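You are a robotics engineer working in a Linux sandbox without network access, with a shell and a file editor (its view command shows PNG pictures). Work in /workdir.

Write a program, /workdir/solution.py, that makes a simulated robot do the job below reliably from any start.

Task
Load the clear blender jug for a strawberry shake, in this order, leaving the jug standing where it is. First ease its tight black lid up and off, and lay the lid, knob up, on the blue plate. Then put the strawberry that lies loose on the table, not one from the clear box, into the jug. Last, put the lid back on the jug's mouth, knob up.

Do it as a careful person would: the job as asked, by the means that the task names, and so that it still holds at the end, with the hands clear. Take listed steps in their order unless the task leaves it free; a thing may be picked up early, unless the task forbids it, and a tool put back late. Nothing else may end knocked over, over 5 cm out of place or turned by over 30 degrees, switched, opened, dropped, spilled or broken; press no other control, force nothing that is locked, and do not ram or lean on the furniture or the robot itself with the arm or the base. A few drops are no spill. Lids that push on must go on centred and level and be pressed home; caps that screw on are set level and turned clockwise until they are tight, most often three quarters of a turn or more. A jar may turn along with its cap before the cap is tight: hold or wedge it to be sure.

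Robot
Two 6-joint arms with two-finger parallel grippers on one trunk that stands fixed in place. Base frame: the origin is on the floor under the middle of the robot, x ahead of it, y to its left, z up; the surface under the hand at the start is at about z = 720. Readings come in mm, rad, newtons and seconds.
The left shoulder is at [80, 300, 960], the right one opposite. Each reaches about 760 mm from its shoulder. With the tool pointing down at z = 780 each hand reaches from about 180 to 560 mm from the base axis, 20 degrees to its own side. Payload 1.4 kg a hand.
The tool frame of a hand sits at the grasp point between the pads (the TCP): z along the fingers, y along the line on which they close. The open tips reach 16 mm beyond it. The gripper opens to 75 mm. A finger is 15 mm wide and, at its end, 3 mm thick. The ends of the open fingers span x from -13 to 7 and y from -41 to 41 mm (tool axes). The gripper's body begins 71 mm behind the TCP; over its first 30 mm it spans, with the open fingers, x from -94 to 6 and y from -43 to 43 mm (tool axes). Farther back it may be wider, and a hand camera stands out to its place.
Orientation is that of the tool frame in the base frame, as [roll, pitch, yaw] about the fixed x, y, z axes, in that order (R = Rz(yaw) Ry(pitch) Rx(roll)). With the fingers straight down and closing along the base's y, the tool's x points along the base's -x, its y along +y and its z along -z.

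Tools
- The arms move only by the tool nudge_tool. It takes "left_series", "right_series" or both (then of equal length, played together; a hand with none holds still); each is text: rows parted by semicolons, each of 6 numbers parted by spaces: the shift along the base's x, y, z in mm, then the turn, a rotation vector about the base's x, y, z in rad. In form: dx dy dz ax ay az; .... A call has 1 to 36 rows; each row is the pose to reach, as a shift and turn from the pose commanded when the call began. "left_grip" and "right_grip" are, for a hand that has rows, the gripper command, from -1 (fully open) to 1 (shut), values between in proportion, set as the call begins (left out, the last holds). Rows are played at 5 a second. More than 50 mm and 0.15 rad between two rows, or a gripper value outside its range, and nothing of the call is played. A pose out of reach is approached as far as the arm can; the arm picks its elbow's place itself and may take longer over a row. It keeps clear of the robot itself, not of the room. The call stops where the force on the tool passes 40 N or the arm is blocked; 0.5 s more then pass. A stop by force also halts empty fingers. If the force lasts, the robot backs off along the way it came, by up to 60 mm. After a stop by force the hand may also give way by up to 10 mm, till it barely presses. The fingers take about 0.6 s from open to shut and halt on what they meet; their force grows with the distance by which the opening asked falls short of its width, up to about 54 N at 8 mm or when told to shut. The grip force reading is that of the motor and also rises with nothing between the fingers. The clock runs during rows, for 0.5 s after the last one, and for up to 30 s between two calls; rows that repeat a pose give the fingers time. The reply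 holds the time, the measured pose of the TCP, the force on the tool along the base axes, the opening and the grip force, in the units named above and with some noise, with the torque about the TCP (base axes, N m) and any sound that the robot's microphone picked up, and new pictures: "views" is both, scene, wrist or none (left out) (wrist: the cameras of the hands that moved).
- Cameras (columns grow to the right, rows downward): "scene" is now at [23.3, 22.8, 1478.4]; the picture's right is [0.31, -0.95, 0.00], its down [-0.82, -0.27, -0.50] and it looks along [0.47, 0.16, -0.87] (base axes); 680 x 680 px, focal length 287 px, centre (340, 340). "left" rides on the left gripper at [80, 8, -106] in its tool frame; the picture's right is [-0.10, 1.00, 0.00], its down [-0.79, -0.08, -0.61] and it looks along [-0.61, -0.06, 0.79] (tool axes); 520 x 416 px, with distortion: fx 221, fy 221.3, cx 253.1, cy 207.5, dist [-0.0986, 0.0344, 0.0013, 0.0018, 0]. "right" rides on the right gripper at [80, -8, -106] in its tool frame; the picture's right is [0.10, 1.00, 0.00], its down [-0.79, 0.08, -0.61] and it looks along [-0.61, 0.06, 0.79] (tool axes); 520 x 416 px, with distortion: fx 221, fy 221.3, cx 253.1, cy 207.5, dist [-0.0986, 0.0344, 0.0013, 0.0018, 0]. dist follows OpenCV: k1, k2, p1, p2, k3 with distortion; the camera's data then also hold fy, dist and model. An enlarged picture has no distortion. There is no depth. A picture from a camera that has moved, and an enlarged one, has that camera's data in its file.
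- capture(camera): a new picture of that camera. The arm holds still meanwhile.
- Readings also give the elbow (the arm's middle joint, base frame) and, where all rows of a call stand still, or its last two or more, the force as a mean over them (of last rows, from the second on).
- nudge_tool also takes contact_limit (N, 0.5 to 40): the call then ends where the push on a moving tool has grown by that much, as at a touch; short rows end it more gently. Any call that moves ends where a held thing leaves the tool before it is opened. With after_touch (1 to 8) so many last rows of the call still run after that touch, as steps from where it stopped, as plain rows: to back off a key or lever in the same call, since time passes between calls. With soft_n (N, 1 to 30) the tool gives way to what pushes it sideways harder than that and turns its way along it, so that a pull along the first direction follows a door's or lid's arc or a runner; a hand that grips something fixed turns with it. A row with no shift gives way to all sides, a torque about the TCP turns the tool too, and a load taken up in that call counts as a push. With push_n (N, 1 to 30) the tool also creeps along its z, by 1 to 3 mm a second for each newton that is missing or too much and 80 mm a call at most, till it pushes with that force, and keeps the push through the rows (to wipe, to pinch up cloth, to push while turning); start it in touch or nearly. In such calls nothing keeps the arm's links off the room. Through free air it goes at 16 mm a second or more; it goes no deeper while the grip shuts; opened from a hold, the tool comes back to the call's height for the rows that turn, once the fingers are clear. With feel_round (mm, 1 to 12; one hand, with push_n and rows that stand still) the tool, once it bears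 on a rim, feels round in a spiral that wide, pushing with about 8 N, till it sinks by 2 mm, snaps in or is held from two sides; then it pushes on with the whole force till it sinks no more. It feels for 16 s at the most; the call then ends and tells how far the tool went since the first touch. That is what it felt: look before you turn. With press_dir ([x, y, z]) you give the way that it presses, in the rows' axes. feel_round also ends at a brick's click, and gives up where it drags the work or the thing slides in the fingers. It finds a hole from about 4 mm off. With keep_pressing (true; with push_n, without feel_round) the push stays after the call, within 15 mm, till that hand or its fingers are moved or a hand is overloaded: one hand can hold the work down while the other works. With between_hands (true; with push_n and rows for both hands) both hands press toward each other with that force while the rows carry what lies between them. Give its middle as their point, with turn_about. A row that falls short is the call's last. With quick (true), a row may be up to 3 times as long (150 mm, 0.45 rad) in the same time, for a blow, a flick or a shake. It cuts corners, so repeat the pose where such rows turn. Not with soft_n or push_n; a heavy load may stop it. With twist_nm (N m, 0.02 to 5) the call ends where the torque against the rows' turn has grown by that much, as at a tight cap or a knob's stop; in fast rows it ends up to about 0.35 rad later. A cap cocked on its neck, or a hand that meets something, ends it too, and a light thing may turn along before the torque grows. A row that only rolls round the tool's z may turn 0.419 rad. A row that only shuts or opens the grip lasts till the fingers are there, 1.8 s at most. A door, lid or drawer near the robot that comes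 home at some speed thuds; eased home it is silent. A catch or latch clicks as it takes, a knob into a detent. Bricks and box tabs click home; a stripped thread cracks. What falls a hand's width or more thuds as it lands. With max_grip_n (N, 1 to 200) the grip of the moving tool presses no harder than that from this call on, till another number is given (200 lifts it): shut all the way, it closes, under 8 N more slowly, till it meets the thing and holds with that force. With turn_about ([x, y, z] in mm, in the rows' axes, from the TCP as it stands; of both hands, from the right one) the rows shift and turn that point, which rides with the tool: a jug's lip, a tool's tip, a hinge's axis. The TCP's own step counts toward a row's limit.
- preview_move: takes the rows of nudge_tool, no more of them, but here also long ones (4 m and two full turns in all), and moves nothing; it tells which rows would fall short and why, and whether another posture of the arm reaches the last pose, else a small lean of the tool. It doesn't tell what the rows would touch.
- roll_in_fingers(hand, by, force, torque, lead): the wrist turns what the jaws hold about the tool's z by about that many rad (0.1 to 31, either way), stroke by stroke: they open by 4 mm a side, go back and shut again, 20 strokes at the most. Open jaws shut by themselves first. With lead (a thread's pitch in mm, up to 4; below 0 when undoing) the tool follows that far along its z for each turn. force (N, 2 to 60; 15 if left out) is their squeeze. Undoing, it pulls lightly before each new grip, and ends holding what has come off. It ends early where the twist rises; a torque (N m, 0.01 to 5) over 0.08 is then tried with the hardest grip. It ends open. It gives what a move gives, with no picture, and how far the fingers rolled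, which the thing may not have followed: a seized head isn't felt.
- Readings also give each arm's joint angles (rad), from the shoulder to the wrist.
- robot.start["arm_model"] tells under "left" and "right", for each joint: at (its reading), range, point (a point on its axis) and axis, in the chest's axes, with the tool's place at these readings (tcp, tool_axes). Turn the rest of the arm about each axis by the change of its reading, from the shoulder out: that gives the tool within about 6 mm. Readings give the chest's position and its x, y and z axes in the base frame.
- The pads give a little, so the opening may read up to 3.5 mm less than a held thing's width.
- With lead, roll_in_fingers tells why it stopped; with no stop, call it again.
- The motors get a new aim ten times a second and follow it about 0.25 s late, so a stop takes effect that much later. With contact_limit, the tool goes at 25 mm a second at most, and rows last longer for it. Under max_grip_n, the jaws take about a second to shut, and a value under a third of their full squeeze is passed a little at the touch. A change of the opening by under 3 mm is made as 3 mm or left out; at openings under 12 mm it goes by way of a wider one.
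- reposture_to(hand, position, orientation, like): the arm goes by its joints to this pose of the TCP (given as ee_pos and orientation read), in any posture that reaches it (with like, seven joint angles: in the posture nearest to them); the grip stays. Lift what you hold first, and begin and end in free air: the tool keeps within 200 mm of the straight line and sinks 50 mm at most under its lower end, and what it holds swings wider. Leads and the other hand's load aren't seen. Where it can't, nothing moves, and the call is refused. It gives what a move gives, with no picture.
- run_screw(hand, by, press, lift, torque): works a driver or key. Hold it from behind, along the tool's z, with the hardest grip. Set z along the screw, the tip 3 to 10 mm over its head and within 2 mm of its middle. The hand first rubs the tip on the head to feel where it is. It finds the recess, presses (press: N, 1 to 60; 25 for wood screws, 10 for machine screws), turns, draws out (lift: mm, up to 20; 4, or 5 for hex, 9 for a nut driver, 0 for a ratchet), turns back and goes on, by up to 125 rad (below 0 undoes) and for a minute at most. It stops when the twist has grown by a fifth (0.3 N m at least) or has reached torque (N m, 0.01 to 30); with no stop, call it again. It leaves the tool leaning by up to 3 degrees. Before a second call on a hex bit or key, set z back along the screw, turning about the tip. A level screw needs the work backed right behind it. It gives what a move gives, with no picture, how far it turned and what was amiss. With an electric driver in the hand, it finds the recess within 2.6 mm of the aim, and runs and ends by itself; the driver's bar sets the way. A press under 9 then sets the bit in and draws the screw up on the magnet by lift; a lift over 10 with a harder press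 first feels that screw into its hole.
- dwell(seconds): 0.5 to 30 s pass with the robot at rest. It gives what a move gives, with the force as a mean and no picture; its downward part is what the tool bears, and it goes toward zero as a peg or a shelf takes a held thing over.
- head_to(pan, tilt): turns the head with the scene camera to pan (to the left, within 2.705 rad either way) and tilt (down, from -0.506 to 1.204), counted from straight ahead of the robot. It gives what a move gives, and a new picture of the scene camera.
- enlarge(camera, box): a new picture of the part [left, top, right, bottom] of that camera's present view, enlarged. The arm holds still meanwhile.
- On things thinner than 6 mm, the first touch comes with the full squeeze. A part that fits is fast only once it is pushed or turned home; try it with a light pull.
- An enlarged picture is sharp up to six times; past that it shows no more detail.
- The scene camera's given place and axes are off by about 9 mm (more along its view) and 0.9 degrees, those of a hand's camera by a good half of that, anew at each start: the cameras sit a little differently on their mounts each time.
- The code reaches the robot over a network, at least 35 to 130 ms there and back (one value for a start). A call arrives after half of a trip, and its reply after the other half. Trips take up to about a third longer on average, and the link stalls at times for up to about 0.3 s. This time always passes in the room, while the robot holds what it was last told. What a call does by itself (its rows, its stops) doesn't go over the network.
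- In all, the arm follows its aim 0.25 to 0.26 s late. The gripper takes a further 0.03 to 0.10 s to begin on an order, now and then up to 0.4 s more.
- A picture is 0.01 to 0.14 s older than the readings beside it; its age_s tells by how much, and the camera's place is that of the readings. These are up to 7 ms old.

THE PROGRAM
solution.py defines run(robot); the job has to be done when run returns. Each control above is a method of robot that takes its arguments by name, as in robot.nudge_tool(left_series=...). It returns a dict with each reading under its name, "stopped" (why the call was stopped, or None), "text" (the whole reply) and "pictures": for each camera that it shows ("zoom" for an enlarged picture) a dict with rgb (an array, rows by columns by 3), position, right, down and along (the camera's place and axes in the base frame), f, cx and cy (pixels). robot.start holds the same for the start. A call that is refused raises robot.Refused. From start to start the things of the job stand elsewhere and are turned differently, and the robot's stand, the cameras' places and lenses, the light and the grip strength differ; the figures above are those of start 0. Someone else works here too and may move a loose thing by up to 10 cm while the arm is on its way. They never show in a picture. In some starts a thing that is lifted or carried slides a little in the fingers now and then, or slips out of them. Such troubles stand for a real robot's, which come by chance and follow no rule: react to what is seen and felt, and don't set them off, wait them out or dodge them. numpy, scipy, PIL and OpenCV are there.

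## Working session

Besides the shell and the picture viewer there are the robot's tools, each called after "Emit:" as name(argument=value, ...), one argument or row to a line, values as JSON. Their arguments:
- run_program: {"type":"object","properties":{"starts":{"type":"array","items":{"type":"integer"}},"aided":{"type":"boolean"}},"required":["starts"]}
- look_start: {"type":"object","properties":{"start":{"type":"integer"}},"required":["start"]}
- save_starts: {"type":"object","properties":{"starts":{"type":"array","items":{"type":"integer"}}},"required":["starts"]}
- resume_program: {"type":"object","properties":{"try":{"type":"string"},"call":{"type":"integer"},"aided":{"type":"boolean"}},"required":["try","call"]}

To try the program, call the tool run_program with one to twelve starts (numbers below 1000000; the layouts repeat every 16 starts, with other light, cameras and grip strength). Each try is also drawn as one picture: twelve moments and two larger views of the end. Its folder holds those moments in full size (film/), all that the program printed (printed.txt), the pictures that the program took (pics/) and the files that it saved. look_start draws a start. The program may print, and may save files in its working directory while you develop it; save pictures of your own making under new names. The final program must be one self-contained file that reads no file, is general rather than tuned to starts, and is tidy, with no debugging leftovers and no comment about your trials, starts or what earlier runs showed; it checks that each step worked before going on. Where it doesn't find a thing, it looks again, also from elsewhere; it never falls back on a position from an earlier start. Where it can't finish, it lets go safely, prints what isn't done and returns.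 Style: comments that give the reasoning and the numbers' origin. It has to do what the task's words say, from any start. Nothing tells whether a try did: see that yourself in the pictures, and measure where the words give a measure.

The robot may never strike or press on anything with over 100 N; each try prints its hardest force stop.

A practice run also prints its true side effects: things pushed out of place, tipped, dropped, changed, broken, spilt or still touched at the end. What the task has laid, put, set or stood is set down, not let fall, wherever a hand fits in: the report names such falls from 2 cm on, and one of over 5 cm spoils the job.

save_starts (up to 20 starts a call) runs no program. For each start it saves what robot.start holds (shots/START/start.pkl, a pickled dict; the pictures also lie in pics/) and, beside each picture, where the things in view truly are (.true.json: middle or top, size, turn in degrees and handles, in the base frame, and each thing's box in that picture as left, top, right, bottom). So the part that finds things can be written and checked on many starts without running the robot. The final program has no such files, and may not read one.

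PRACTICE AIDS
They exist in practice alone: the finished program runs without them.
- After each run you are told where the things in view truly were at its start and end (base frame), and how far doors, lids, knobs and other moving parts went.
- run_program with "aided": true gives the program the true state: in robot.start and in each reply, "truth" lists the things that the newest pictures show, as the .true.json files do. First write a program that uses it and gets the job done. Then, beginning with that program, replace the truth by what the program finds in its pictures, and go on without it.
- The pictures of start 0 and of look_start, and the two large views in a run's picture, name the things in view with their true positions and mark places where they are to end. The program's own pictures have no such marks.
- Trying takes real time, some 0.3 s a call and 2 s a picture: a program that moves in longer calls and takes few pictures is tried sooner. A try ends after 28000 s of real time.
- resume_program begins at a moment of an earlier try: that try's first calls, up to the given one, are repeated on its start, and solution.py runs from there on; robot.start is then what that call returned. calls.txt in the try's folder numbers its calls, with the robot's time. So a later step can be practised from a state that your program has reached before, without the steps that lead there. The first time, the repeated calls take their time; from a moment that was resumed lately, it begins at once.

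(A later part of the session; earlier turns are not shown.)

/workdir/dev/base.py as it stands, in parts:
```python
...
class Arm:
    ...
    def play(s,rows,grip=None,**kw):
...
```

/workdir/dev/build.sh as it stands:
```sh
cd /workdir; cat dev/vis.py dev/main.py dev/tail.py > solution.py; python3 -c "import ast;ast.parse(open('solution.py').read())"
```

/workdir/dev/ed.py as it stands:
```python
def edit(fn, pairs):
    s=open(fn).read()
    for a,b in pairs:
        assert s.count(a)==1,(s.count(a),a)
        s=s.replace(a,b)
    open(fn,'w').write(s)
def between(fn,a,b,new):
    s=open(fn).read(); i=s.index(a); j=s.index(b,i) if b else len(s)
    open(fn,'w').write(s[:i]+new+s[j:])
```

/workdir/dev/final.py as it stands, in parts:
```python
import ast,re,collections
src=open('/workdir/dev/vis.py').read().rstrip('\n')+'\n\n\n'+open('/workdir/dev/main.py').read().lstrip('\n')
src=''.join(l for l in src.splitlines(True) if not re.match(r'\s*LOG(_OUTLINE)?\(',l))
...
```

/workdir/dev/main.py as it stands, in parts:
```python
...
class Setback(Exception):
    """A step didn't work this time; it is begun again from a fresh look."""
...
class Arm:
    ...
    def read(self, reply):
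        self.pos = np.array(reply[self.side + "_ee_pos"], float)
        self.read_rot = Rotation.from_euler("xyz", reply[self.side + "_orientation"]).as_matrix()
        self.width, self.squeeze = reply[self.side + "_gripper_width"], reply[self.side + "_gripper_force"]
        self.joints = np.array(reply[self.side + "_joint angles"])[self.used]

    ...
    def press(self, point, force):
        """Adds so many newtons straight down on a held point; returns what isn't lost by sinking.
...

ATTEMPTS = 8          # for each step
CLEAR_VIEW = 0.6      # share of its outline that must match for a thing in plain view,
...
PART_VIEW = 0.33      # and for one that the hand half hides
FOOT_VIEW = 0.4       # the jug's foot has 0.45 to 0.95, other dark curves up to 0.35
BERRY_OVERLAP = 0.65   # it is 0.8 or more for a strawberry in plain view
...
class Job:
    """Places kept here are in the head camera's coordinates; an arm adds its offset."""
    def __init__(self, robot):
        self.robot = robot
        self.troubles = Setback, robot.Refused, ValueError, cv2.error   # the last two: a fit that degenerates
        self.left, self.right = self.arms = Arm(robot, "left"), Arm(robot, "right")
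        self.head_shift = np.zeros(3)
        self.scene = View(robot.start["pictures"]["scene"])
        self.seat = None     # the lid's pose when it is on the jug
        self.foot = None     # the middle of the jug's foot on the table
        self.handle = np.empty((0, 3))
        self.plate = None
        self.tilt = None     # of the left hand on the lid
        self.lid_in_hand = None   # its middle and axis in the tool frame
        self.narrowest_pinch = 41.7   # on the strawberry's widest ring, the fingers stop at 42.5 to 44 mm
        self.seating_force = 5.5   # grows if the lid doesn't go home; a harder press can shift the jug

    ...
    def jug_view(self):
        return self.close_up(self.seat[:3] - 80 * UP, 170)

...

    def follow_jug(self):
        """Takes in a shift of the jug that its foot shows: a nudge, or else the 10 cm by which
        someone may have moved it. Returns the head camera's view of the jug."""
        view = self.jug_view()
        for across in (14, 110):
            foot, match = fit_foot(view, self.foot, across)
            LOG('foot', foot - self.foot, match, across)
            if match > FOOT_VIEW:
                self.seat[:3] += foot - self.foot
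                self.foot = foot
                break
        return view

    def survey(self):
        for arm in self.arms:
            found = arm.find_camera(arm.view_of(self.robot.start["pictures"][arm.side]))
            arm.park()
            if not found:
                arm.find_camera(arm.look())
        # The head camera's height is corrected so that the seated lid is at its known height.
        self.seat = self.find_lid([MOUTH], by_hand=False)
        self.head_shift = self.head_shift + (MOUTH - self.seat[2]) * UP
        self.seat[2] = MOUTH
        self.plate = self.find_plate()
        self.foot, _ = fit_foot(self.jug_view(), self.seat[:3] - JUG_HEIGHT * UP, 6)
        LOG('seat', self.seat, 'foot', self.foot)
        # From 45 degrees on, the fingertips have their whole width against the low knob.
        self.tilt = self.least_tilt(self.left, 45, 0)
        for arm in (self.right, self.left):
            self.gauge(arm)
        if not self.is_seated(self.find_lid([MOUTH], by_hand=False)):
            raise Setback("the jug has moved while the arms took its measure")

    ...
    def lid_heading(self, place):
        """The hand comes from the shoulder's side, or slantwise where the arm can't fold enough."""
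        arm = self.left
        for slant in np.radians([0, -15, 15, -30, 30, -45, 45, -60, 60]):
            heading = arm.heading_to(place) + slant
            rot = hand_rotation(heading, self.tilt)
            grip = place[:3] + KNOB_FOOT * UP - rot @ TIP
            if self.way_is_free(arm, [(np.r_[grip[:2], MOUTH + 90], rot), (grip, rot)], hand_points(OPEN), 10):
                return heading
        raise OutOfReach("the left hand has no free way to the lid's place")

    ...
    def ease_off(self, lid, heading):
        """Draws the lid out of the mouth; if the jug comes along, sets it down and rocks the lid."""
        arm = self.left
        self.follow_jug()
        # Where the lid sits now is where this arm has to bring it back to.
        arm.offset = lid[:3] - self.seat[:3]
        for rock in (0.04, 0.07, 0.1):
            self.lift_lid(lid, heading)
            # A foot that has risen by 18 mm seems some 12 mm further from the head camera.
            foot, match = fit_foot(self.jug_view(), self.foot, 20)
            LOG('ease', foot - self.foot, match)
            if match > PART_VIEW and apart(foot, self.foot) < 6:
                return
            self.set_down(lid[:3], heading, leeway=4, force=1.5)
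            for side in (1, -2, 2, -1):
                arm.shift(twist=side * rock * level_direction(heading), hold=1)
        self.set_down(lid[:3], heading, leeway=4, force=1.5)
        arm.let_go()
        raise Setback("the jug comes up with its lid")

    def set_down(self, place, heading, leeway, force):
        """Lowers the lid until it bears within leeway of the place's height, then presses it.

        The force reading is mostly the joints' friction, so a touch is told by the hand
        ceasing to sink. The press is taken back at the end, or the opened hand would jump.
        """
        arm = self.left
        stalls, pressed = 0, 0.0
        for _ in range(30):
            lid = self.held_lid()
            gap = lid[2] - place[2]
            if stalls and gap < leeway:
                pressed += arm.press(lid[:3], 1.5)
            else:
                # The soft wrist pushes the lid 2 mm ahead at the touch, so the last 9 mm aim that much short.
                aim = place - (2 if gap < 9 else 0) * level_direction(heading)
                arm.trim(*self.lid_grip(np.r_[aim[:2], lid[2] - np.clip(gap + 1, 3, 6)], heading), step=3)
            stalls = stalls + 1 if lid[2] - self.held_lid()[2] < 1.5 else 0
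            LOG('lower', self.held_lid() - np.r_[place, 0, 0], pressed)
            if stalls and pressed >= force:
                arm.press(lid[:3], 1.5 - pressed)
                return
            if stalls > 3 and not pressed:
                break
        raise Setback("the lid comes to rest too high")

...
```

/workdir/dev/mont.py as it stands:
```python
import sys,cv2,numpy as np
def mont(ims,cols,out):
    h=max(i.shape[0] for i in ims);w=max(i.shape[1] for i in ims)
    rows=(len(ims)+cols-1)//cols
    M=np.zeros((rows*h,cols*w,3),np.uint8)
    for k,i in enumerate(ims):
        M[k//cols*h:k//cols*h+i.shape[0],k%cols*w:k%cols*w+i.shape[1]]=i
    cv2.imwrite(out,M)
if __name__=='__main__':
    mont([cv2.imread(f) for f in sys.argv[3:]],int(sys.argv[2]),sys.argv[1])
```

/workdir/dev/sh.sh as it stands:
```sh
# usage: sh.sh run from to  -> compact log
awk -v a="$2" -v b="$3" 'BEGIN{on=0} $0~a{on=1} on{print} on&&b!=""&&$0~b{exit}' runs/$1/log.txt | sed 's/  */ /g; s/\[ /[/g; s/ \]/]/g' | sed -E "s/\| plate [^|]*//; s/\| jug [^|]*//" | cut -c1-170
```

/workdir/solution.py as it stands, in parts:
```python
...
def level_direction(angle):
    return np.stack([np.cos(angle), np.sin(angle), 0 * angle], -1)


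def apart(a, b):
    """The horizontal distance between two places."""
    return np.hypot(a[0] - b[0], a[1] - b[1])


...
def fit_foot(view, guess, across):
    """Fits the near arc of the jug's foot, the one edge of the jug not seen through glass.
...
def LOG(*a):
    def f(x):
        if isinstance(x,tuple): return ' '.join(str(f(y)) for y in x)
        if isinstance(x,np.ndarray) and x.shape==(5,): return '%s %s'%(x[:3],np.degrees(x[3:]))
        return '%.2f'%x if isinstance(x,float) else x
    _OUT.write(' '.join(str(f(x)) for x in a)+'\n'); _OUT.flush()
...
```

```bash
cd /workdir && python3 - <<'E'
import sys; sys.path.insert(0,'dev')
from ed import edit, between
between('dev/main.py','    def follow_jug(','    def survey(','''    def follow_jug(self):
        """Takes in a shift of the jug that its foot shows, up to the 10 cm by which someone
        may have moved it. Returns the head camera's view of the jug."""
        view = self.jug_view()
        foot, match = fit_foot(view, self.foot, 111)
        LOG('foot', foot - self.foot, match)
        if match > FOOT_VIEW:
            self.seat[:3] += foot - self.foot
            self.foot = foot
        return view

''')
edit('dev/main.py',[
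("ATTEMPTS = 8          # for each step","ATTEMPTS = 12         # for each step"),
("FOOT_VIEW = 0.4       # the jug's foot has 0.45 to 0.95, other dark curves up to 0.35","FOOT_VIEW = 0.29      # the jug's foot has 0.32 to 0.8, a fit that is beside it up to 0.26"),
("""            foot, match = fit_foot(self.jug_view(), self.foot, 20)
            LOG('ease', foot - self.foot, match)
            if match > PART_VIEW and apart(foot, self.foot) < 6:
""","""            foot, _ = fit_foot(self.jug_view(), self.foot, 21)
            LOG('ease', foot - self.foot, _)
            if apart(foot, self.foot) < 6:
"""),
("""        arm = self.left
        stalls, pressed = 0, 0.0
""","""        arm = self.left
        # After landings on a rim the aim spirals out, by the golden angle of 2.4 rad. That tries
        # places 6 mm apart, which is the width of the skirt's play.
        place = place + 3.5 * np.sqrt(self.high_landings) * level_direction(2.4 * self.high_landings)
        stalls, pressed = 0, 0.0
"""),
("""                arm.press(lid[:3], 1.5 - pressed)
                return
""","""                arm.press(lid[:3], 1.5 - pressed)
                self.high_landings = 0
                return
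"""),
("""        raise Setback("the lid comes to rest too high")""","""        self.high_landings += 1
        raise Setback("the lid comes to rest too high")"""),
("        self.narrowest_pinch = 41.7","        self.high_landings = 0    # how often in a row it came to rest before it was down\n        self.narrowest_pinch = 41.7"),
])
E
python3 dev/final.py && sh dev/build.sh && cat >> solution.py <<'E'

# TEST ONLY: the left arm's idea of the jug's mouth is 8 mm wrong when the lid goes back
_back = Job.lid_to_jug
def back(self):
    if not getattr(self, 'faked', 0):
        self.faked = 1
        way = float(np.random.default_rng(int(abs(self.seat[1]) * 100)).uniform(0, 6.28))
        self.left.offset = self.left.offset + 8 * level_direction(np.float64(way)); print('TEST aim wrong toward', round(np.degrees(way)))
    _back(self)
Job.lid_to_jug = back
E
```

```text
1252 lines
```

Emit:
run_program(
  starts=[88,84,80,85,86,87],
  aided=true,
)

```text
start 88: the program ran to its end; ended at 159 s after 147 calls; force stops 0; side effects: none; picture: runs/063_start88/film.png
truly, at the start (base frame, mm): blender lid middle [446.0, 7.0, 932.0], turned -176.0 degrees; side plate middle [443.0, 351.0, 730.0], turned -175.0 degrees; strawberry middle [507.0, -269.0, 742.0], turned 27.0 degrees; blender jug middle [421.0, 5.0, 823.0], turned -176.0 degrees; dough ball middle [755.0, 232.0, 753.0]; pastry board middle [750.0, 230.0, 728.0], turned -88.0 degrees
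truly, at the end (base frame, mm): blender lid middle [443.0, 12.0, 932.0], turned -174.0 degrees; side plate middle [443.0, 351.0, 730.0], turned -175.0 degrees; strawberry middle [464.0, 1.0, 764.0], turned 12.0 degrees; blender jug middle [420.0, 6.0, 823.0], turned -175.0 degrees
TEST aim wrong toward 164
Done: the strawberry is in the jug and the lid is back on.

start 84: the program ran to its end; ended at 435 s after 395 calls; force stops 0; side effects: none; picture: runs/063_start84/film.png
truly, at the start (base frame, mm): blender lid middle [479.0, -52.0, 932.0], turned 179.0 degrees; side plate middle [438.0, 142.0, 730.0], turned 86.0 degrees; strawberry middle [544.0, -308.0, 742.0], turned 131.0 degrees; blender jug middle [454.0, -51.0, 823.0], turned 179.0 degrees; dough ball middle [755.0, 232.0, 753.0]; pastry board middle [750.0, 230.0, 728.0], turned -88.0 degrees
truly, at the end (base frame, mm): blender lid middle [408.0, 152.0, 746.0], turned -179.0 degrees; side plate middle [438.0, 142.0, 730.0], turned 86.0 degrees; strawberry middle [490.0, -27.0, 771.0], turned -145.0 degrees; blender jug middle [454.0, -51.0, 823.0], turned 179.0 degrees
TEST aim wrong toward 178
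Setback: it slipped out of the left hand
Setback: the lid has moved under the hand
Setback: the left fingers found no proper hold
Setback: the left fingers found no proper hold
Setback: the left fingers found no proper hold
Setback: the left fingers found no proper hold
Setback: the left fingers found no proper hold
Setback: the left fingers found no proper hold
Setback: the left fingers found no proper hold
Setback: the left fingers found no proper hold
Setback: the left fingers found no proper hold
Setback: the left fingers found no proper hold
Not done: putting the lid back on

start 80: the program ran to its end; ended at 201 s after 189 calls; force stops 0; side effects: none; picture: runs/063_start80/film.png
truly, at the start (base frame, mm): blender lid middle [430.0, 31.0, 932.0], turned -164.0 degrees; side plate middle [382.0, 375.0, 730.0], turned -49.0 degrees; strawberry middle [461.0, -255.0, 742.0], turned -140.0 degrees; blender jug middle [406.0, 24.0, 823.0], turned -164.0 degrees; dough ball middle [705.0, 232.0, 753.0]; pastry board middle [700.0, 230.0, 728.0], turned -88.0 degrees; cooling rack middle [770.0, -160.0, 729.0], turned 0.0 degrees
truly, at the end (base frame, mm): blender lid middle [427.0, 31.0, 932.0], turned -161.0 degrees; side plate middle [382.0, 375.0, 730.0], turned -49.0 degrees; strawberry middle [436.0, 58.0, 765.0], turned 176.0 degrees; blender jug middle [406.0, 24.0, 823.0], turned -164.0 degrees
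TEST aim wrong toward 204
Setback: the lid comes to rest too high
Setback: the lid comes to rest too high
Setback: the lid comes to rest too high
Done: the strawberry is in the jug and the lid is back on.

start 85: the program ran to its end; ended at 248 s after 232 calls; force stops 0; side effects: none; picture: runs/063_start85/film.png
truly, at the start (base frame, mm): blender lid middle [580.0, 0.0, 932.0], turned -90.0 degrees; side plate middle [435.0, 322.0, 730.0], turned 54.0 degrees; strawberry middle [422.0, -108.0, 742.0], turned 147.0 degrees; blender jug middle [580.0, -25.0, 823.0], turned -90.0 degrees; dough ball middle [755.0, 232.0, 753.0]; pastry board middle [750.0, 230.0, 728.0], turned -88.0 degrees
truly, at the end (base frame, mm): blender lid middle [581.0, -3.0, 932.0], turned -88.0 degrees; side plate middle [435.0, 322.0, 730.0], turned 54.0 degrees; strawberry middle [596.0, 25.0, 771.0], turned -128.0 degrees; blender jug middle [580.0, -25.0, 823.0], turned -90.0 degrees
TEST aim wrong toward 298
Setback: the lid comes to rest too high
Setback: the lid comes to rest too high
Setback: the lid comes to rest too high
Setback: the lid comes to rest too high
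Setback: the lid comes to rest too high
Setback: the lid comes to rest too high
Done: the strawberry is in the jug and the lid is back on.

start 86: the program ran to its end; ended at 203 s after 193 calls; force stops 0; side effects: none; picture: runs/063_start86/film.png
truly, at the start (base frame, mm): blender lid middle [414.0, -43.0, 932.0], turned -27.0 degrees; side plate middle [442.0, 332.0, 730.0], turned 70.0 degrees; strawberry middle [414.0, -259.0, 742.0], turned 38.0 degrees; blender jug middle [436.0, -55.0, 823.0], turned -28.0 degrees; dough ball middle [705.0, 232.0, 753.0]; pastry board middle [700.0, 230.0, 728.0], turned -88.0 degrees; cooling rack middle [770.0, -160.0, 729.0], turned 0.0 degrees
truly, at the end (base frame, mm): blender lid middle [409.0, -40.0, 932.0], turned -30.0 degrees; side plate middle [442.0, 332.0, 730.0], turned 70.0 degrees; strawberry middle [383.0, -41.0, 764.0], turned 86.0 degrees; blender jug middle [433.0, -54.0, 823.0], turned -29.0 degrees
TEST aim wrong toward 182
Setback: the lid comes to rest too high
Setback: the lid comes to rest too high
Setback: the lid comes to rest too high
Done: the strawberry is in the jug and the lid is back on.

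start 87: the program ran to its end; ended at 215 s after 198 calls; force stops 0; side effects: none; picture: runs/063_start87/film.png
truly, at the start (base frame, mm): blender lid middle [476.0, 27.0, 932.0], turned -2.0 degrees; side plate middle [463.0, 307.0, 730.0], turned -32.0 degrees; strawberry middle [380.0, -167.0, 742.0], turned -34.0 degrees; blender jug middle [501.0, 26.0, 823.0], turned -2.0 degrees; dough ball middle [755.0, 232.0, 753.0]; pastry board middle [750.0, 230.0, 728.0], turned -88.0 degrees
truly, at the end (base frame, mm): blender lid middle [479.0, 23.0, 932.0], turned 0.0 degrees; side plate middle [463.0, 307.0, 730.0], turned -32.0 degrees; strawberry middle [452.0, 35.0, 762.0], turned 76.0 degrees; blender jug middle [501.0, 25.0, 823.0], turned -1.0 degrees
TEST aim wrong toward 280
Setback: the lid comes to rest too high
Setback: the lid comes to rest too high
Setback: the lid comes to rest too high
Done: the strawberry is in the jug and the lid is back on.
```

```bash
cd /workdir && awk '/^in jug/{n++} n>=2' runs/063_start84/log.txt | sed 's/  */ /g; s/\[ /[/g; s/ \]/]/g; s/| strawberry [^|]*//; s/| jug [^|]*//' | cut -c1-150 | sed -n 16,108p; ls runs/063_start84/pics | grep png | sed -n 40,90p | tr '\n' ' '
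```

```text
near [439. 137.1 737.7] [0.4 1.9] 0.62 miss [-2.2 -0.4 9.8]
left t 124.20 pos [435.6 139.7 771.] by [1.8 0.5 -9.9] f [-2.2 -0.3 3.9] w 74.90 0.10 
 #108 capture left | lid [436, 141, 746] t0 y-165 | plate [438, 142, 730] t0 y86 
near [438.1 136.9 737.6] [0.4 1.9] 0.56 miss [1.8 0.5 -0.1]
left t 126.10 pos [438.1 138.3 772.4] by [0. 0. 0.] f [-0.2 -0.6 1.8] w 49.10 57.80 
 #110 capture left | lid [437, 142, 746] t0 y-165 | plate [438, 142, 730] t0 y86 
held [438.4 137.6 737.8] [0.4 1.8] 0.50 slid [0.3 0.6 0.2] [-0. -0.]
left t 127.50 pos [433.5 140.1 773.5] by [-1.1 0.2 10.] f [2.2 -0.6 -3.] w 49.10 57.70 
left t 129.20 pos [436.1 140.1 782.6] by [3.5 -1.6 10.] f [2.3 -0.8 -3.3] w 49.00 58.00 
left t 130.50 pos [434.1 140.4 789.5] by [0.9 -1.6 10.] f [1.7 -0.4 -5.7] w 49.00 57.80 
left t 131.70 pos [438.1 138.6 799.2] by [2.9 -1.9 10.] f [-0.1 0.3 -3.6] w 49.00 58.00 
left t 134.60 pos [439.1 138.5 1013.1] by [-2.5 1.1 215.8] f [-1.1 0.7 -4.8] w 49.00 58.60 
 #116 heard: thud
left t 136.50 pos [458.5 18.3 1031.6] by [28.3 -196.8 4.7] f [0.2 0.2 0.8] w 0.00 42.40 stopped in row 5 (left hand): the held thing left the tool; th
feel 0.00 [42.4, 43.0, 42.8]
SETBACK it slipped out of the left hand
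left t 141.60 pos [260.9 400.5 1013.2] by [-198.5 381.7 -16.5] f [-2.4 -1.7 -3.] w 75.00 0.00 
right t 142.40 pos [258.7 -399.5 1011.5] by [1.1 -0.7 4.7] f [0.1 1. -3.6] w 75.00 0.00 
 #121 capture scene | lid [409, 155, 746] t180 y-178 | plate [438, 142, 730] t0 y86 
 #122 enlarge scene | lid [409, 155, 746] t180 y-178 | plate [438, 142, 730] t0 y86 
flat lid [417.9 156. 739.] [419.1 158. 739.] [0. -0.] 0.90
 #123 enlarge scene | lid [409, 155, 746] t180 y-178 | plate [438, 142, 730] t0 y86 
foot [0. -0.1 0.] 0.43
left t 146.00 pos [367.3 164.3 1015.7] by [111.4 -238.6 1.8] f [-0.8 1.9 -0.1] w 75.00 0.10 
left t 148.30 pos [379.3 158.4 835.] by [5. -2.4 -186.1] f [-1.3 -0.3 1.5] w 75.00 0.00 
 #126 capture left | lid [409, 155, 746] t180 y-178 | plate [438, 142, 730] t0 y86 
hover [414.2 152.5 742.6] [-1.4 -3.1] 0.82
left t 150.50 pos [399.9 157.5 794.6] by [26.3 -2.1 -35.5] f [-2.3 -0.2 1.8] w 75.00 0.00 
 #128 capture left | lid [409, 155, 746] t180 y-178 | plate [438, 142, 730] t0 y86 
near [412.2 151.4 745.6] [-1.4 -3.1] 0.58 miss [-4.4 2.7 16.3]
left t 151.80 pos [406.2 153.8 789.] by [4.4 -2.6 -6.1] f [-1.7 0.3 3.1] w 75.00 0.10 
 #130 capture left | lid [409, 155, 746] t180 y-178 | plate [438, 142, 730] t0 y86 
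near [411.7 150.1 746.3] [-1.4 -3.1] 0.41 miss [2.5 0.1 9.8]
left t 153.30 pos [406.1 152.8 781.3] by [-1.8 -0.4 -9.8] f [-0.9 1.2 2.6] w 75.00 0.10 
 #132 capture left | lid [409, 155, 746] t180 y-178 | plate [438, 142, 730] t0 y86 
near [410.9 150.8 744.5] [-1.5 -3.2] 0.36 miss [2.8 -1.5 3.8]
left t 154.50 pos [407.2 152.6 781.2] by [-2.5 1.3 -3.9] f [-1.6 1. 4.3] w 75.00 0.00 
 #134 capture left | lid [409, 155, 746] t180 y-178 | plate [438, 142, 730] t0 y86 
near [412.1 148.7 746.4] [-1.5 -3.2] 0.31 miss [2.8 0.4 1.9]
SETBACK the lid has moved under the hand
left t 157.90 pos [367.5 163.5 1003.8] by [-34.9 9.3 233.8] f [1.3 -0.3 -1.4] w 75.00 0.00 
left t 158.70 pos [372.5 161.9 1016.6] by [4.8 -1.6 11.2] f [-1.7 1.4 -3.8] w 75.00 0.10 
left t 160.90 pos [258.9 401.5 1020.3] by [-112.5 238.1 -1.6] f [-2.5 -1.5 -4.] w 75.00 0.10 
right t 161.80 pos [259.8 -400.1 1015.2] by [1.3 -0.5 3.5] f [-2. 0.8 -3.5] w 75.00 0.10 
 #139 capture scene | lid [409, 155, 746] t180 y-178 | plate [438, 142, 730] t0 y86 
 #140 enlarge scene | lid [409, 155, 746] t180 y-178 | plate [438, 142, 730] t0 y86 
flat lid [417.9 156.1 739.] [419.1 158. 739.] [0. -0.] 0.90
 #141 enlarge scene | lid [409, 155, 746] t180 y-178 | plate [438, 142, 730] t0 y86 
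foot [0. -0. 0.] 0.42
left t 165.40 pos [370. 163.6 1009.4] by [113.4 -239.6 -5.3] f [-2.5 1.9 -2.2] w 75.00 0.10 
left t 167.40 pos [377.2 158.7 836.2] by [2.3 -1.7 -179.8] f [-0.7 0.4 3.5] w 75.00 0.00 
 #144 capture left | lid [409, 155, 746] t180 y-178 | plate [438, 142, 730] t0 y86 
hover [413.9 152.6 742.4] [-1.4 -3.1] 0.80
left t 169.70 pos [400.2 158.1 795.5] by [28.1 -2.3 -36.9] f [-2.9 -0.8 2.3] w 75.00 0.10 
 #146 capture left | lid [409, 155, 746] t180 y-178 | plate [438, 142, 730] t0 y86 
near [412.1 151.7 745.7] [-1.4 -3.1] 0.59 miss [-3.8 2.9 17.1]
left t 171.20 pos [405.6 155.3 790.3] by [4. -2.9 -6.9] f [-1.7 0.3 1.5] w 75.00 0.10 
 #148 capture left | lid [409, 155, 746] t180 y-178 | plate [438, 142, 730] t0 y86 
near [412.8 150. 745.8] [-1.4 -3.1] 0.45 miss [0.8 1.8 11.7]
left t 172.60 pos [407.8 152.5 781.2] by [-0.1 -2. -11.6] f [-3. 1. 2.8] w 75.00 0.10 
 #150 capture left | lid [410, 155, 746] t180 y-179 | plate [438, 142, 730] t0 y86 
near [410.7 151.1 745.3] [-1.4 -3.2] 0.37 miss [4.8 -2.1 2.8]
left t 173.90 pos [407.6 152.2 781.1] by [-4.4 1.9 -3.] f [0.7 0.4 2.4] w 75.00 0.00 
 #152 capture left | lid [410, 155, 746] t180 y-179 | plate [438, 142, 730] t0 y86 
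near [410.8 151.1 745.1] [-1.4 -3.3] 0.35 miss [4.6 -2.4 2.9]
left t 175.20 pos [407.1 152.6 781.1] by [-4.2 2.2 -3.1] f [0.5 -0.9 2.6] w 75.00 0.10 
 #154 capture left | lid [409, 155, 746] t180 y-179 | plate [438, 142, 730] t0 y86 
near [410.3 151.2 745.1] [-1.4 -3.3] 0.36 miss [4.6 -2. 2.9]
left t 176.40 pos [405.8 152.7 780.9] by [-4.3 1.8 -3.1] f [0.3 -0.1 2.8] w 75.00 0.00 
 #156 capture left | lid [410, 155, 746] t180 y-179 | plate [438, 142, 730] t0 y86 
near [410.3 150.8 744.8] [-1.4 -3.4] 0.33 miss [3.4 -1.5 3.1]
left t 177.70 pos [405.5 152.3 780.5] by [-3. 1.3 -3.2] f [-0.4 0.3 4.] w 75.00 0.00 
 #158 capture left | lid [410, 155, 746] t180 y-179 | plate [438, 142, 730] t0 y86 
near [406.2 150.4 747.] [-1.4 -3.4] 0.38 miss [7. -1.4 0.3]
left t 179.80 pos [406.2 153.4 780.4] by [0. 0. 0.] f [0.1 0.3 2.8] w 0.00 40.30 
left t 181.60 pos [406.3 152.7 780.7] by [0. 0. 0.] f [0.9 -0.4 4.4] w 75.00 0.10 
SETBACK the left fingers found no proper hold
left t 184.60 pos [391.5 161.3 994.8] by [-0.8 -0.4 234.3] f [0.2 0.1 -2.5] w 75.00 0.10 
left t 185.60 pos [403.8 152.7 1015.8] by [14. -9. 20.2] f [3. 0.1 1.1] w 75.00 0.10 
left t 187.90 pos [260.2 397.3 1017.3] by [-143.8 247.3 -0.8] f [-1.6 -1.7 -5.3] w 75.00 0.10 
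right t 188.70 pos [260.6 -400.7 1017.] by [0.2 0.1 -0.2] f [0.3 0. -1.9] w 75.00 0.10 
 #165 capture scene | lid [410, 155, 746] t180 y-179 | plate [438, 142, 730] t0 y86 
 #166 enlarge scene | lid [410, 155, 746] t180 y-179 | plate [438, 142, 730] t0 y86 
flat lid [417.9 156.1 739.] [419.2 158. 739.] [0. -0.] 0.88
 #167 enlarge scene | lid [410, 155, 746] t180 y-179 | plate [438, 142, 730] t0 y86 
foot [-0. -0. 0.] 0.43
left t 192.40 pos [371.6 163.6 1014.9] by [112.2 -235.4 -2.3] f [-1.9 2.7 -2.3] w 75.00 0.00 
left t 194.60 pos [375. 159.9 836.2] by [0.8 -1.7 -185.3] f [0.3 0.8 2.9] w 75.00 0.00 
 #170 capture left | lid [410, 155, 746] t180 y-179 | plate [438, 142, 730] t0 y86 
hover [414.4 152.8 742.3] [-1.4 -3.1] 0.81
left t 197.10 pos [403.9 156.6 796.] by [30.8 -3.3 -37.] f [-3. 1. 0.4] w 75.00 0.10 
 #172 capture left | lid [410, 155, 746] t180 y-179 | plate [438, 142, 730] t0 y86 
near [412.3 150.7 745.5] [-1.4 -3.1] 0.56 miss [-0.4 2.3 17.6]
116_zoom.png 120_left.png 122_left.png 124_left.png 126_left.png 129_left.png 142_scene.png 143_zoom.png 144_zoom.png 147_left.png 150_left.png 152_left.png 154_left.png 156_left.png 162_scene.png 163_zoom.png 164_zoom.png 167_left.png 169_left.png 172_left.png 174_left.png 176_left.png 178_left.png 180_left.png 182_left.png 190_scene.png 191_zoom.png 192_zoom.png 195_left.png 197_left.png 199_left.png 202_left.png 204_left.png 206_left.png 208_left.png 216_scene.png 217_zoom.png 218_zoom.png 222_left.png 224_left.png 226_left.png 229_left.png 231_left.png 233_left.png 241_scene.png 242_zoom.png 243_zoom.png 246_left.png 248_left.png 250_left.png 252_left.png 
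```

```bash
cd /workdir && python3 - <<'E'
import sys,cv2
sys.path.insert(0,'dev')
from mont import mont
d='runs/063_start84/pics/'
ims=[cv2.resize(cv2.imread(d+f+'.png'),(520,520) if 'left' not in f else (520,416),interpolation=cv2.INTER_AREA) for f in ('142_scene','143_zoom','147_left','156_left')]
mont(ims,2,'dev/m.png')
E
cat dev/slips.py; python3 dev/slips.py 2>&1 | tail -40
```

```text
import pickle,glob,numpy as np
np.set_printoptions(precision=0, suppress=True, linewidth=200)
n=0
for d in sorted(glob.glob('runs/0*')):
    try: L=pickle.load(open(d+'/log.pkl','rb'))
    except Exception: continue
    n+=1
    for side in('left','right'):
        t0=None;last=None
        for i,(nm,k,r) in enumerate(L):
            if side+'_gripper_force' not in r: continue
            f,w=r[side+'_gripper_force'],r[side+'_gripper_width']; p=np.array(r[side+'_ee_pos'])
            if side=='left':
                if t0 is None and f>30 and 44<w<56: t0,p0=r['t'],p
                elif t0 is not None and (w<40 or f<20):
                    if k.get('left_grip') is None: print(d[5:],side,'#%d'%i,'after %.0fs'%(r['t']-t0),'from',p0,'between',last,p,w,f,str(r['stopped'])[:20])
                    t0=None
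            last=p
print(n)
016_start18 left #110 after 17s from [520. 426. 778.] between [515. 422. 786.] [519. 424. 801.] 14.2 0.0 stopped in row 3 (le
019_start23 left #122 after 7s from [457. 307. 773.] between [458. 308. 801.] [466. 308. 898.] 0.0 32.8 stopped in row 5 (le
019_start23 left #146 after 6s from [462. 304. 774.] between [460. 303. 792.] [466. 303. 899.] 0.0 32.8 stopped in row 6 (le
025_start20 left #124 after 7s from [433. 140. 771.] between [433. 141. 798.] [437. 139. 882.] 0.0 44.6 stopped in row 5 (le
025_start37 left #118 after 6s from [427. 321. 772.] between [430. 322. 792.] [432. 322. 871.] 0.0 29.0 stopped in row 5 (le
047_start47 left #115 after 4s from [471. 235. 774.] between [470. 236. 784.] [471. 236. 795.] 52.1 0.4 None
052_start46 left #290 after 7s from [472. 290. 779.] between [471. 291. 805.] [477. 291. 920.] 0.0 35.8 stopped in row 6 (le
053_start63 left #116 after 3s from [473. 231. 774.] between [471. 233. 775.] [474. 232. 789.] 0.0 44.0 stopped in row 3 (le
053_start63 left #141 after 5s from [464. 228. 773.] between [460. 230. 790.] [468. 228. 804.] 0.0 33.9 stopped in row 3 (le
054_start53 left #131 after 4s from [426. 323. 768.] between [425. 323. 781.] [428. 323. 792.] 52.1 0.1 None
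054_start53 left #157 after 6s from [426. 325. 770.] between [427. 325. 790.] [429. 326. 911.] 0.0 30.7 stopped in row 7 (le
055_start44 left #274 after 7s from [516. 295. 765.] between [515. 294. 787.] [521. 295. 906.] 0.0 34.3 stopped in row 7 (le
057_start55 left #140 after 4s from [454. 305. 773.] between [451. 307. 783.] [454. 306. 795.] 7.5 0.1 stopped in row 3 (le
057_start55 left #165 after 5s from [453. 306. 775.] between [450. 306. 791.] [457. 306. 805.] 0.0 29.8 stopped in row 3 (le
057_start60 left #155 after 5s from [511. 293. 766.] between [507. 294. 782.] [515. 293. 797.] 5.0 0.0 stopped in row 3 (le
057_start60 left #181 after 7s from [508. 293. 766.] between [505. 294. 790.] [513. 293. 904.] 0.0 35.4 stopped in row 6 (le
057_start65 left #140 after 7s from [485. 416. 767.] between [487. 416. 794.] [491. 417. 891.] 0.0 36.2 stopped in row 6 (le
062_start84 left #125 after 8s from [434. 142. 770.] between [433. 142. 797.] [439. 141. 911.] 0.0 41.9 stopped in row 6 (le
063_start84 left #116 after 10s from [438. 138. 772.] between [ 439.  138. 1013.] [ 458.   18. 1032.] 0.0 42.4 stopped in row 5 (le
137
```

View /workdir/dev/m.png

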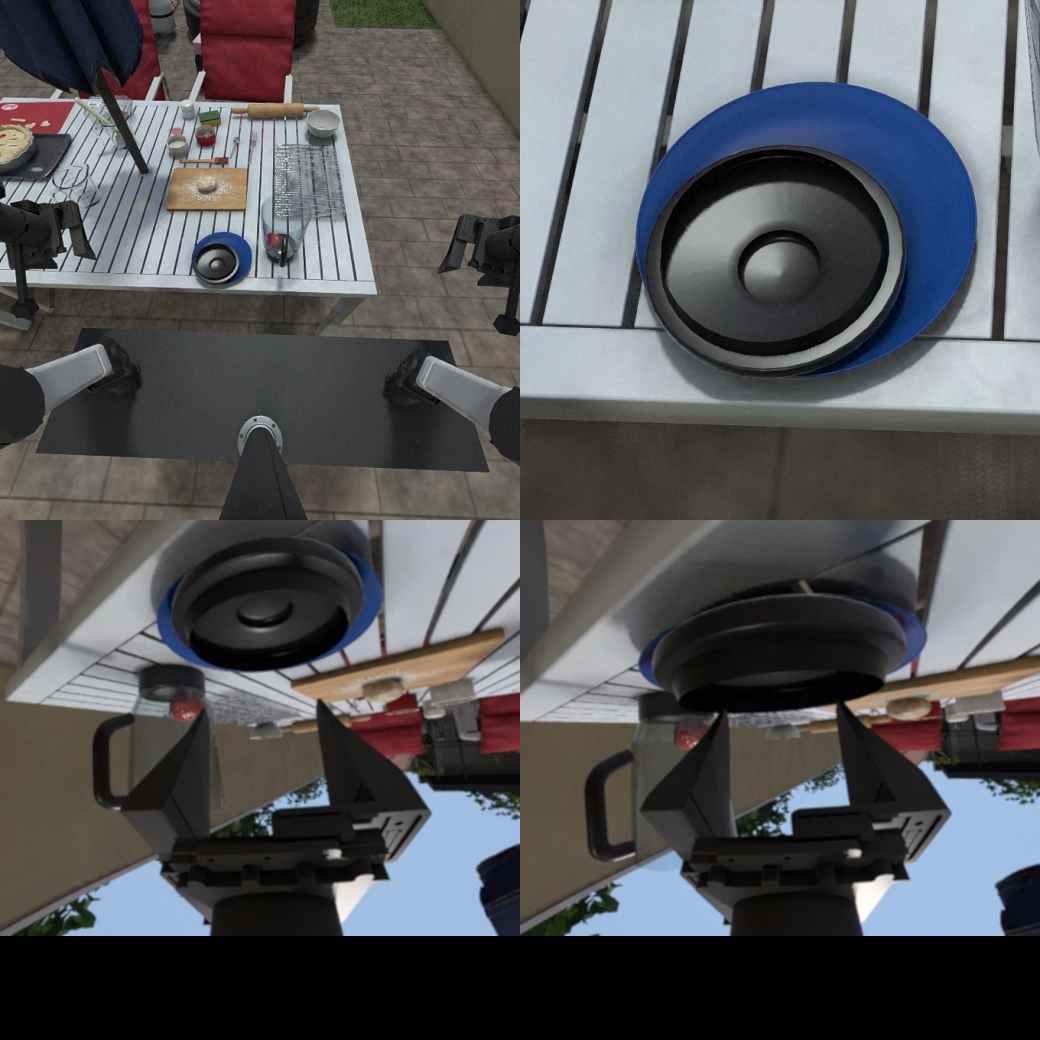

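```bash
cd /workdir && cat > dev/t29.py <<'E'
import glob,re,numpy as np
np.set_printoptions(precision=1, suppress=True, linewidth=200)
rows=[]
num=lambda s:[float(x) for x in re.findall(r'-?\d+\.?\d*',s)]
for d in sorted(glob.glob('runs/0[4-9]*')):
    try: L=open(d+'/log.txt').read().split('\n')
    except Exception: continue
    for i,l in enumerate(L):
        if not l.startswith('near') or 'miss' not in l: continue
        nxt=[k for k in L[i+1:i+3] if k.startswith('left')]
        if not nxt or 'by [0. 0. 0.]' not in nxt[0]: continue
        w,f=num(nxt[0].split(' w ')[1])[:2]
        if not 40<w<56: continue
        prev=[k for k in L[max(0,i-4):i] if k.startswith('left')][-1]
        p0,p1=(np.array(num(k.split('pos')[1])[:3]) for k in (prev,nxt[0]))
        h=np.arctan2(p0[1]-300,p0[0]-80); R=np.array([[np.cos(h),np.sin(h),0],[-np.sin(h),np.cos(h),0],[0,0,1]])
        miss=np.array(num(l.split('miss')[1])[:3]); ws=[];end='ok'
        for k in L[i+2:]:
            if k.startswith('SETBACK') and 'left hand' in k: end='SLIP' if 'slipped' in k else 'slid'; 
            if k.startswith('left'):
                ww=num(k.split(' w ')[1])[0]
                if ww>60 or ww<40:
                    if ww<40: end='SLIP'
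                    break
                ws.append(ww)
            if end=='SLIP': break
        rows.append((d[5:],'plate' if p0[2]<850 else 'jug',w,min(ws+[w]),R@miss,R@(p1-p0),end))
for where in('jug','plate'):
    r=[x for x in rows if x[1]==where]; print(where,len(r),'width pct',np.percentile([x[2] for x in r],[0,2,10,50,90,100]))
    A=np.array([np.r_[x[4],x[5],x[4]+x[5]] for x in r]); print(np.percentile(A,[0,5,50,95,100],axis=0))
for x in rows:
    if x[6]!='ok' or x[2]<49.3: print(*x)
E
python3 dev/t29.py
```

```text
jug 81 width pct [49.3 49.4 49.7 50.4 51.  51.1]
[[-2.2 -2.5 -4.7 -0.7 -0.8 -2.6 -2.8 -2.2 -4.6]
 [-0.8 -2.1 -3.7 -0.5 -0.5 -1.6 -0.7 -1.9 -3.6]
 [ 0.5 -0.9 -1.3  0.   0.1 -0.1  0.6 -0.8 -1.9]
 [ 1.5  0.3  1.2  0.8  0.6  0.2  1.7  0.4  0.7]
 [ 2.1  1.7  1.4  2.7  1.   0.5  3.1  1.8  1.3]]
plate 81 width pct [49.1 49.1 49.4 50.5 51.  51.2]
[[-2.2 -2.  -3.9 -1.1 -0.9 -1.4 -2.  -2.5 -3.9]
 [-1.2 -1.4 -1.7 -0.7 -0.5 -0.6 -1.1 -1.2 -1.7]
 [ 0.5  0.1 -0.3  0.   0.1  0.   0.4  0.3 -0.3]
 [ 2.2  1.6  1.   1.   0.9  0.6  2.4  1.7  1.1]
 [ 2.5  2.2  1.5  2.9  1.4  1.4  4.3  2.2  1.8]]
047_start47 plate 50.6 50.6 [-0.2  0.1  0.4] [0.5 0.3 0.1] SLIP
052_start46 plate 50.7 50.7 [ 1.5  1.1 -0.2] [-0.2 -0.5 -0.2] SLIP
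053_start63 plate 50.9 50.9 [0.2 0.8 0. ] [-0.  -0.4  0. ] SLIP
053_start63 plate 50.9 50.9 [ 0.3  0.1 -0.3] [ 0.   0.4 -0.2] SLIP
054_start51 plate 49.1 49.1 [ 2.2 -0.2  0.7] [0.8 0.7 0.2] ok
054_start53 plate 51.0 51.0 [-0.4  1.3 -0.6] [1.1 0.1 0.2] SLIP
054_start53 plate 50.8 50.8 [2.2 0.3 1. ] [-1.1  0.7 -0.1] SLIP
055_start44 plate 51.0 51.0 [ 2.   0.9 -0.1] [-0.1  0.4 -0.1] SLIP
056_start57 plate 49.2 49.2 [ 1.2 -1.1 -0.8] [ 1.3 -0.1  0.5] ok
057_start55 plate 51.0 51.0 [-1.2 -0.5 -2.1] [ 0.7 -0.1  0.6] SLIP
057_start55 plate 51.0 51.0 [ 1.9 -1.6  0.3] [-0.3  0.9 -0.3] SLIP
057_start60 plate 50.8 50.8 [ 1.3 -0.3 -0.2] [0.1 0.4 0. ] SLIP
057_start60 plate 50.8 50.8 [1.6 0.2 0.4] [-0.4 -0.1 -0.3] SLIP
057_start65 plate 49.2 49.2 [ 0.9 -0.2  0.5] [0.3 0.2 0.1] SLIP
062_start84 plate 49.1 49.1 [-0.2  0.1 -1.4] [0.7 1.4 0.5] SLIP
063_start84 plate 49.1 49.0 [ 1.4  1.2 -0.1] [ 2.9 -0.2  1.4] SLIP
```

```bash
cd /workdir && sh dev/build.sh && grep -c TEST solution.py
```

```text
0
```

Emit:
run_program(
  starts=[93,94,95,96,97,98,99,100,101,102,103,104],
)

```text
start 93: the program ran to its end; ended at 174 s after 148 calls; force stops 0; side effects: none; picture: runs/064_start93/film.png
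truly, at the start (base frame, mm): blender lid middle [557.0, 45.0, 932.0], turned 101.0 degrees; side plate middle [543.0, 413.0, 730.0], turned 99.0 degrees; strawberry middle [509.0, -174.0, 742.0], turned -26.0 degrees; blender jug middle [552.0, 70.0, 823.0], turned 100.0 degrees; dough ball middle [805.0, 282.0, 753.0]; pastry board middle [800.0, 280.0, 728.0], turned -88.0 degrees
truly, at the end (base frame, mm): blender lid middle [558.0, 46.0, 932.0], turned 102.0 degrees; side plate middle [543.0, 413.0, 730.0], turned 99.0 degrees; strawberry middle [574.0, 61.0, 767.0], turned 44.0 degrees; blender jug middle [553.0, 70.0, 823.0], turned 101.0 degrees
Done: the strawberry is in the jug and the lid is back on.

start 94: the program ran to its end; ended at 164 s after 144 calls; force stops 0; side effects: none; picture: runs/064_start94/film.png
truly, at the start (base frame, mm): blender lid middle [482.0, -12.0, 932.0], turned -93.0 degrees; side plate middle [481.0, 291.0, 730.0], turned 121.0 degrees; strawberry middle [503.0, -352.0, 742.0], turned -127.0 degrees; blender jug middle [481.0, -37.0, 823.0], turned -93.0 degrees; dough ball middle [755.0, 182.0, 753.0]; pastry board middle [750.0, 180.0, 728.0], turned -88.0 degrees; glass measuring jug middle [665.0, 643.0, 779.0], turned -33.0 degrees
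truly, at the end (base frame, mm): blender lid middle [481.0, -12.0, 932.0], turned -93.0 degrees; side plate middle [481.0, 291.0, 730.0], turned 121.0 degrees; strawberry middle [454.0, -30.0, 773.0], turned 25.0 degrees; blender jug middle [481.0, -37.0, 823.0], turned -93.0 degrees
Done: the strawberry is in the jug and the lid is back on.

start 95: the program ran to its end; ended at 170 s after 145 calls; force stops 0; side effects: none; picture: runs/064_start95/film.png
truly, at the start (base frame, mm): blender lid middle [496.0, 5.0, 932.0], turned -120.0 degrees; side plate middle [479.0, 232.0, 730.0], turned 10.0 degrees; strawberry middle [531.0, -216.0, 742.0], turned 169.0 degrees; blender jug middle [483.0, -17.0, 823.0], turned -120.0 degrees; dough ball middle [755.0, 232.0, 753.0]; pastry board middle [750.0, 230.0, 728.0], turned -88.0 degrees
truly, at the end (base frame, mm): blender lid middle [497.0, 5.0, 932.0], turned -118.0 degrees; side plate middle [479.0, 232.0, 730.0], turned 10.0 degrees; strawberry middle [488.0, 36.0, 773.0], turned -139.0 degrees; blender jug middle [483.0, -17.0, 823.0], turned -120.0 degrees
Done: the strawberry is in the jug and the lid is back on.

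start 96: the program ran to its end; ended at 159 s after 142 calls; force stops 0; side effects: none; picture: runs/064_start96/film.png
truly, at the start (base frame, mm): blender lid middle [430.0, 31.0, 932.0], turned -164.0 degrees; side plate middle [382.0, 375.0, 730.0], turned -49.0 degrees; strawberry middle [461.0, -255.0, 742.0], turned -140.0 degrees; blender jug middle [406.0, 24.0, 823.0], turned -164.0 degrees; dough ball middle [705.0, 232.0, 753.0]; pastry board middle [700.0, 230.0, 728.0], turned -88.0 degrees; cooling rack middle [770.0, -160.0, 729.0], turned 0.0 degrees
truly, at the end (base frame, mm): blender lid middle [429.0, 29.0, 932.0], turned -161.0 degrees; side plate middle [382.0, 375.0, 730.0], turned -49.0 degrees; strawberry middle [440.0, 58.0, 771.0], turned -121.0 degrees; blender jug middle [406.0, 24.0, 823.0], turned -164.0 degrees
Done: the strawberry is in the jug and the lid is back on.

start 97: the program ran to its end; ended at 161 s after 142 calls; force stops 0; side effects: none; picture: runs/064_start97/film.png
truly, at the start (base frame, mm): blender lid middle [518.0, 47.0, 932.0], turned 112.0 degrees; side plate middle [487.0, 416.0, 730.0], turned 113.0 degrees; strawberry middle [615.0, -133.0, 742.0], turned 8.0 degrees; blender jug middle [509.0, 70.0, 823.0], turned 112.0 degrees; dough ball middle [805.0, 282.0, 753.0]; pastry board middle [800.0, 280.0, 728.0], turned -88.0 degrees
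truly, at the end (base frame, mm): blender lid middle [519.0, 48.0, 932.0], turned 108.0 degrees; side plate middle [487.0, 416.0, 730.0], turned 112.0 degrees; strawberry middle [512.0, 20.0, 762.0], turned -10.0 degrees; blender jug middle [509.0, 70.0, 823.0], turned 112.0 degrees
Done: the strawberry is in the jug and the lid is back on.

start 98: the program ran to its end; ended at 172 s after 155 calls; force stops 0; side effects: none; picture: runs/064_start98/film.png
truly, at the start (base frame, mm): blender lid middle [630.0, 50.0, 932.0], turned -90.0 degrees; side plate middle [529.0, 426.0, 730.0], turned 124.0 degrees; strawberry middle [520.0, -188.0, 742.0], turned 99.0 degrees; blender jug middle [630.0, 25.0, 823.0], turned -90.0 degrees; dough ball middle [805.0, 282.0, 753.0]; pastry board middle [800.0, 280.0, 728.0], turned -88.0 degrees
truly, at the end (base frame, mm): blender lid middle [633.0, 52.0, 932.0], turned -89.0 degrees; side plate middle [529.0, 426.0, 730.0], turned 124.0 degrees; strawberry middle [651.0, 55.0, 772.0], turned 61.0 degrees; blender jug middle [630.0, 25.0, 823.0], turned -90.0 degrees
Done: the strawberry is in the jug and the lid is back on.

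start 99: the program ran to its end; ended at 169 s after 149 calls; force stops 0; side effects: none; picture: runs/064_start99/film.png
truly, at the start (base frame, mm): blender lid middle [489.0, -50.0, 932.0], turned -171.0 degrees; side plate middle [401.0, 171.0, 730.0], turned -92.0 degrees; strawberry middle [544.0, -235.0, 742.0], turned 26.0 degrees; blender jug middle [464.0, -54.0, 823.0], turned -171.0 degrees; dough ball middle [755.0, 182.0, 753.0]; pastry board middle [750.0, 180.0, 728.0], turned -88.0 degrees
truly, at the end (base frame, mm): blender lid middle [491.0, -52.0, 932.0], turned -177.0 degrees; side plate middle [401.0, 171.0, 730.0], turned -92.0 degrees; strawberry middle [478.0, -76.0, 766.0], turned -13.0 degrees; blender jug middle [464.0, -54.0, 823.0], turned -171.0 degrees
Done: the strawberry is in the jug and the lid is back on.

start 100: the program ran to its end; ended at 149 s after 139 calls; force stops 0; side effects: none; picture: runs/064_start100/film.png
truly, at the start (base frame, mm): blender lid middle [479.0, -52.0, 932.0], turned 179.0 degrees; side plate middle [438.0, 142.0, 730.0], turned 86.0 degrees; strawberry middle [544.0, -308.0, 742.0], turned 131.0 degrees; blender jug middle [454.0, -51.0, 823.0], turned 179.0 degrees; dough ball middle [755.0, 232.0, 753.0]; pastry board middle [750.0, 230.0, 728.0], turned -88.0 degrees
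truly, at the end (base frame, mm): blender lid middle [477.0, -56.0, 932.0], turned 179.0 degrees; side plate middle [438.0, 142.0, 730.0], turned 86.0 degrees; strawberry middle [490.0, -27.0, 772.0], turned -133.0 degrees; blender jug middle [454.0, -52.0, 823.0], turned 179.0 degrees
Done: the strawberry is in the jug and the lid is back on.

start 101: the program ran to its end; ended at 180 s after 166 calls; force stops 0; side effects: none; picture: runs/064_start101/film.png
truly, at the start (base frame, mm): blender lid middle [580.0, 0.0, 932.0], turned -90.0 degrees; side plate middle [435.0, 322.0, 730.0], turned 54.0 degrees; strawberry middle [422.0, -108.0, 742.0], turned 147.0 degrees; blender jug middle [580.0, -25.0, 823.0], turned -90.0 degrees; dough ball middle [755.0, 232.0, 753.0]; pastry board middle [750.0, 230.0, 728.0], turned -88.0 degrees
truly, at the end (base frame, mm): blender lid middle [578.0, -1.0, 932.0], turned -91.0 degrees; side plate middle [435.0, 322.0, 730.0], turned 54.0 degrees; strawberry middle [594.0, 27.0, 771.0], turned -127.0 degrees; blender jug middle [580.0, -25.0, 823.0], turned -90.0 degrees
Setback: it slipped out of the left hand
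Done: the strawberry is in the jug and the lid is back on.

start 102: the program ran to its end; ended at 174 s after 162 calls; force stops 0; side effects: none; picture: runs/064_start102/film.png
truly, at the start (base frame, mm): blender lid middle [414.0, -43.0, 932.0], turned -27.0 degrees; side plate middle [442.0, 332.0, 730.0], turned 70.0 degrees; strawberry middle [414.0, -259.0, 742.0], turned 38.0 degrees; blender jug middle [436.0, -55.0, 823.0], turned -28.0 degrees; dough ball middle [705.0, 232.0, 753.0]; pastry board middle [700.0, 230.0, 728.0], turned -88.0 degrees; cooling rack middle [770.0, -160.0, 729.0], turned 0.0 degrees
truly, at the end (base frame, mm): blender lid middle [415.0, -42.0, 932.0], turned -28.0 degrees; side plate middle [442.0, 332.0, 730.0], turned 70.0 degrees; strawberry middle [387.0, -48.0, 763.0], turned 97.0 degrees; blender jug middle [436.0, -55.0, 823.0], turned -27.0 degrees
Setback: it slipped out of the left hand
Done: the strawberry is in the jug and the lid is back on.

start 103: the program ran to its end; ended at 158 s after 149 calls; force stops 0; side effects: none; picture: runs/064_start103/film.png
truly, at the start (base frame, mm): blender lid middle [476.0, 27.0, 932.0], turned -2.0 degrees; side plate middle [463.0, 307.0, 730.0], turned -32.0 degrees; strawberry middle [380.0, -167.0, 742.0], turned -34.0 degrees; blender jug middle [501.0, 26.0, 823.0], turned -2.0 degrees; dough ball middle [755.0, 232.0, 753.0]; pastry board middle [750.0, 230.0, 728.0], turned -88.0 degrees
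truly, at the end (base frame, mm): blender lid middle [477.0, 26.0, 932.0], turned -1.0 degrees; side plate middle [463.0, 307.0, 730.0], turned -32.0 degrees; strawberry middle [482.0, -2.0, 766.0], turned 16.0 degrees; blender jug middle [501.0, 26.0, 823.0], turned -2.0 degrees
Done: the strawberry is in the jug and the lid is back on.

start 104: the program ran to its end; ended at 159 s after 141 calls; force stops 0; side effects: none; picture: runs/064_start104/film.png
truly, at the start (base frame, mm): blender lid middle [446.0, 7.0, 932.0], turned -176.0 degrees; side plate middle [443.0, 351.0, 730.0], turned -175.0 degrees; strawberry middle [507.0, -269.0, 742.0], turned 27.0 degrees; blender jug middle [421.0, 5.0, 823.0], turned -176.0 degrees; dough ball middle [755.0, 232.0, 753.0]; pastry board middle [750.0, 230.0, 728.0], turned -88.0 degrees
truly, at the end (base frame, mm): blender lid middle [445.0, 5.0, 932.0], turned -176.0 degrees; side plate middle [443.0, 351.0, 730.0], turned -175.0 degrees; strawberry middle [466.0, 17.0, 766.0], turned 31.0 degrees; blender jug middle [421.0, 5.0, 823.0], turned -176.0 degrees
Done: the strawberry is in the jug and the lid is back on.
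```

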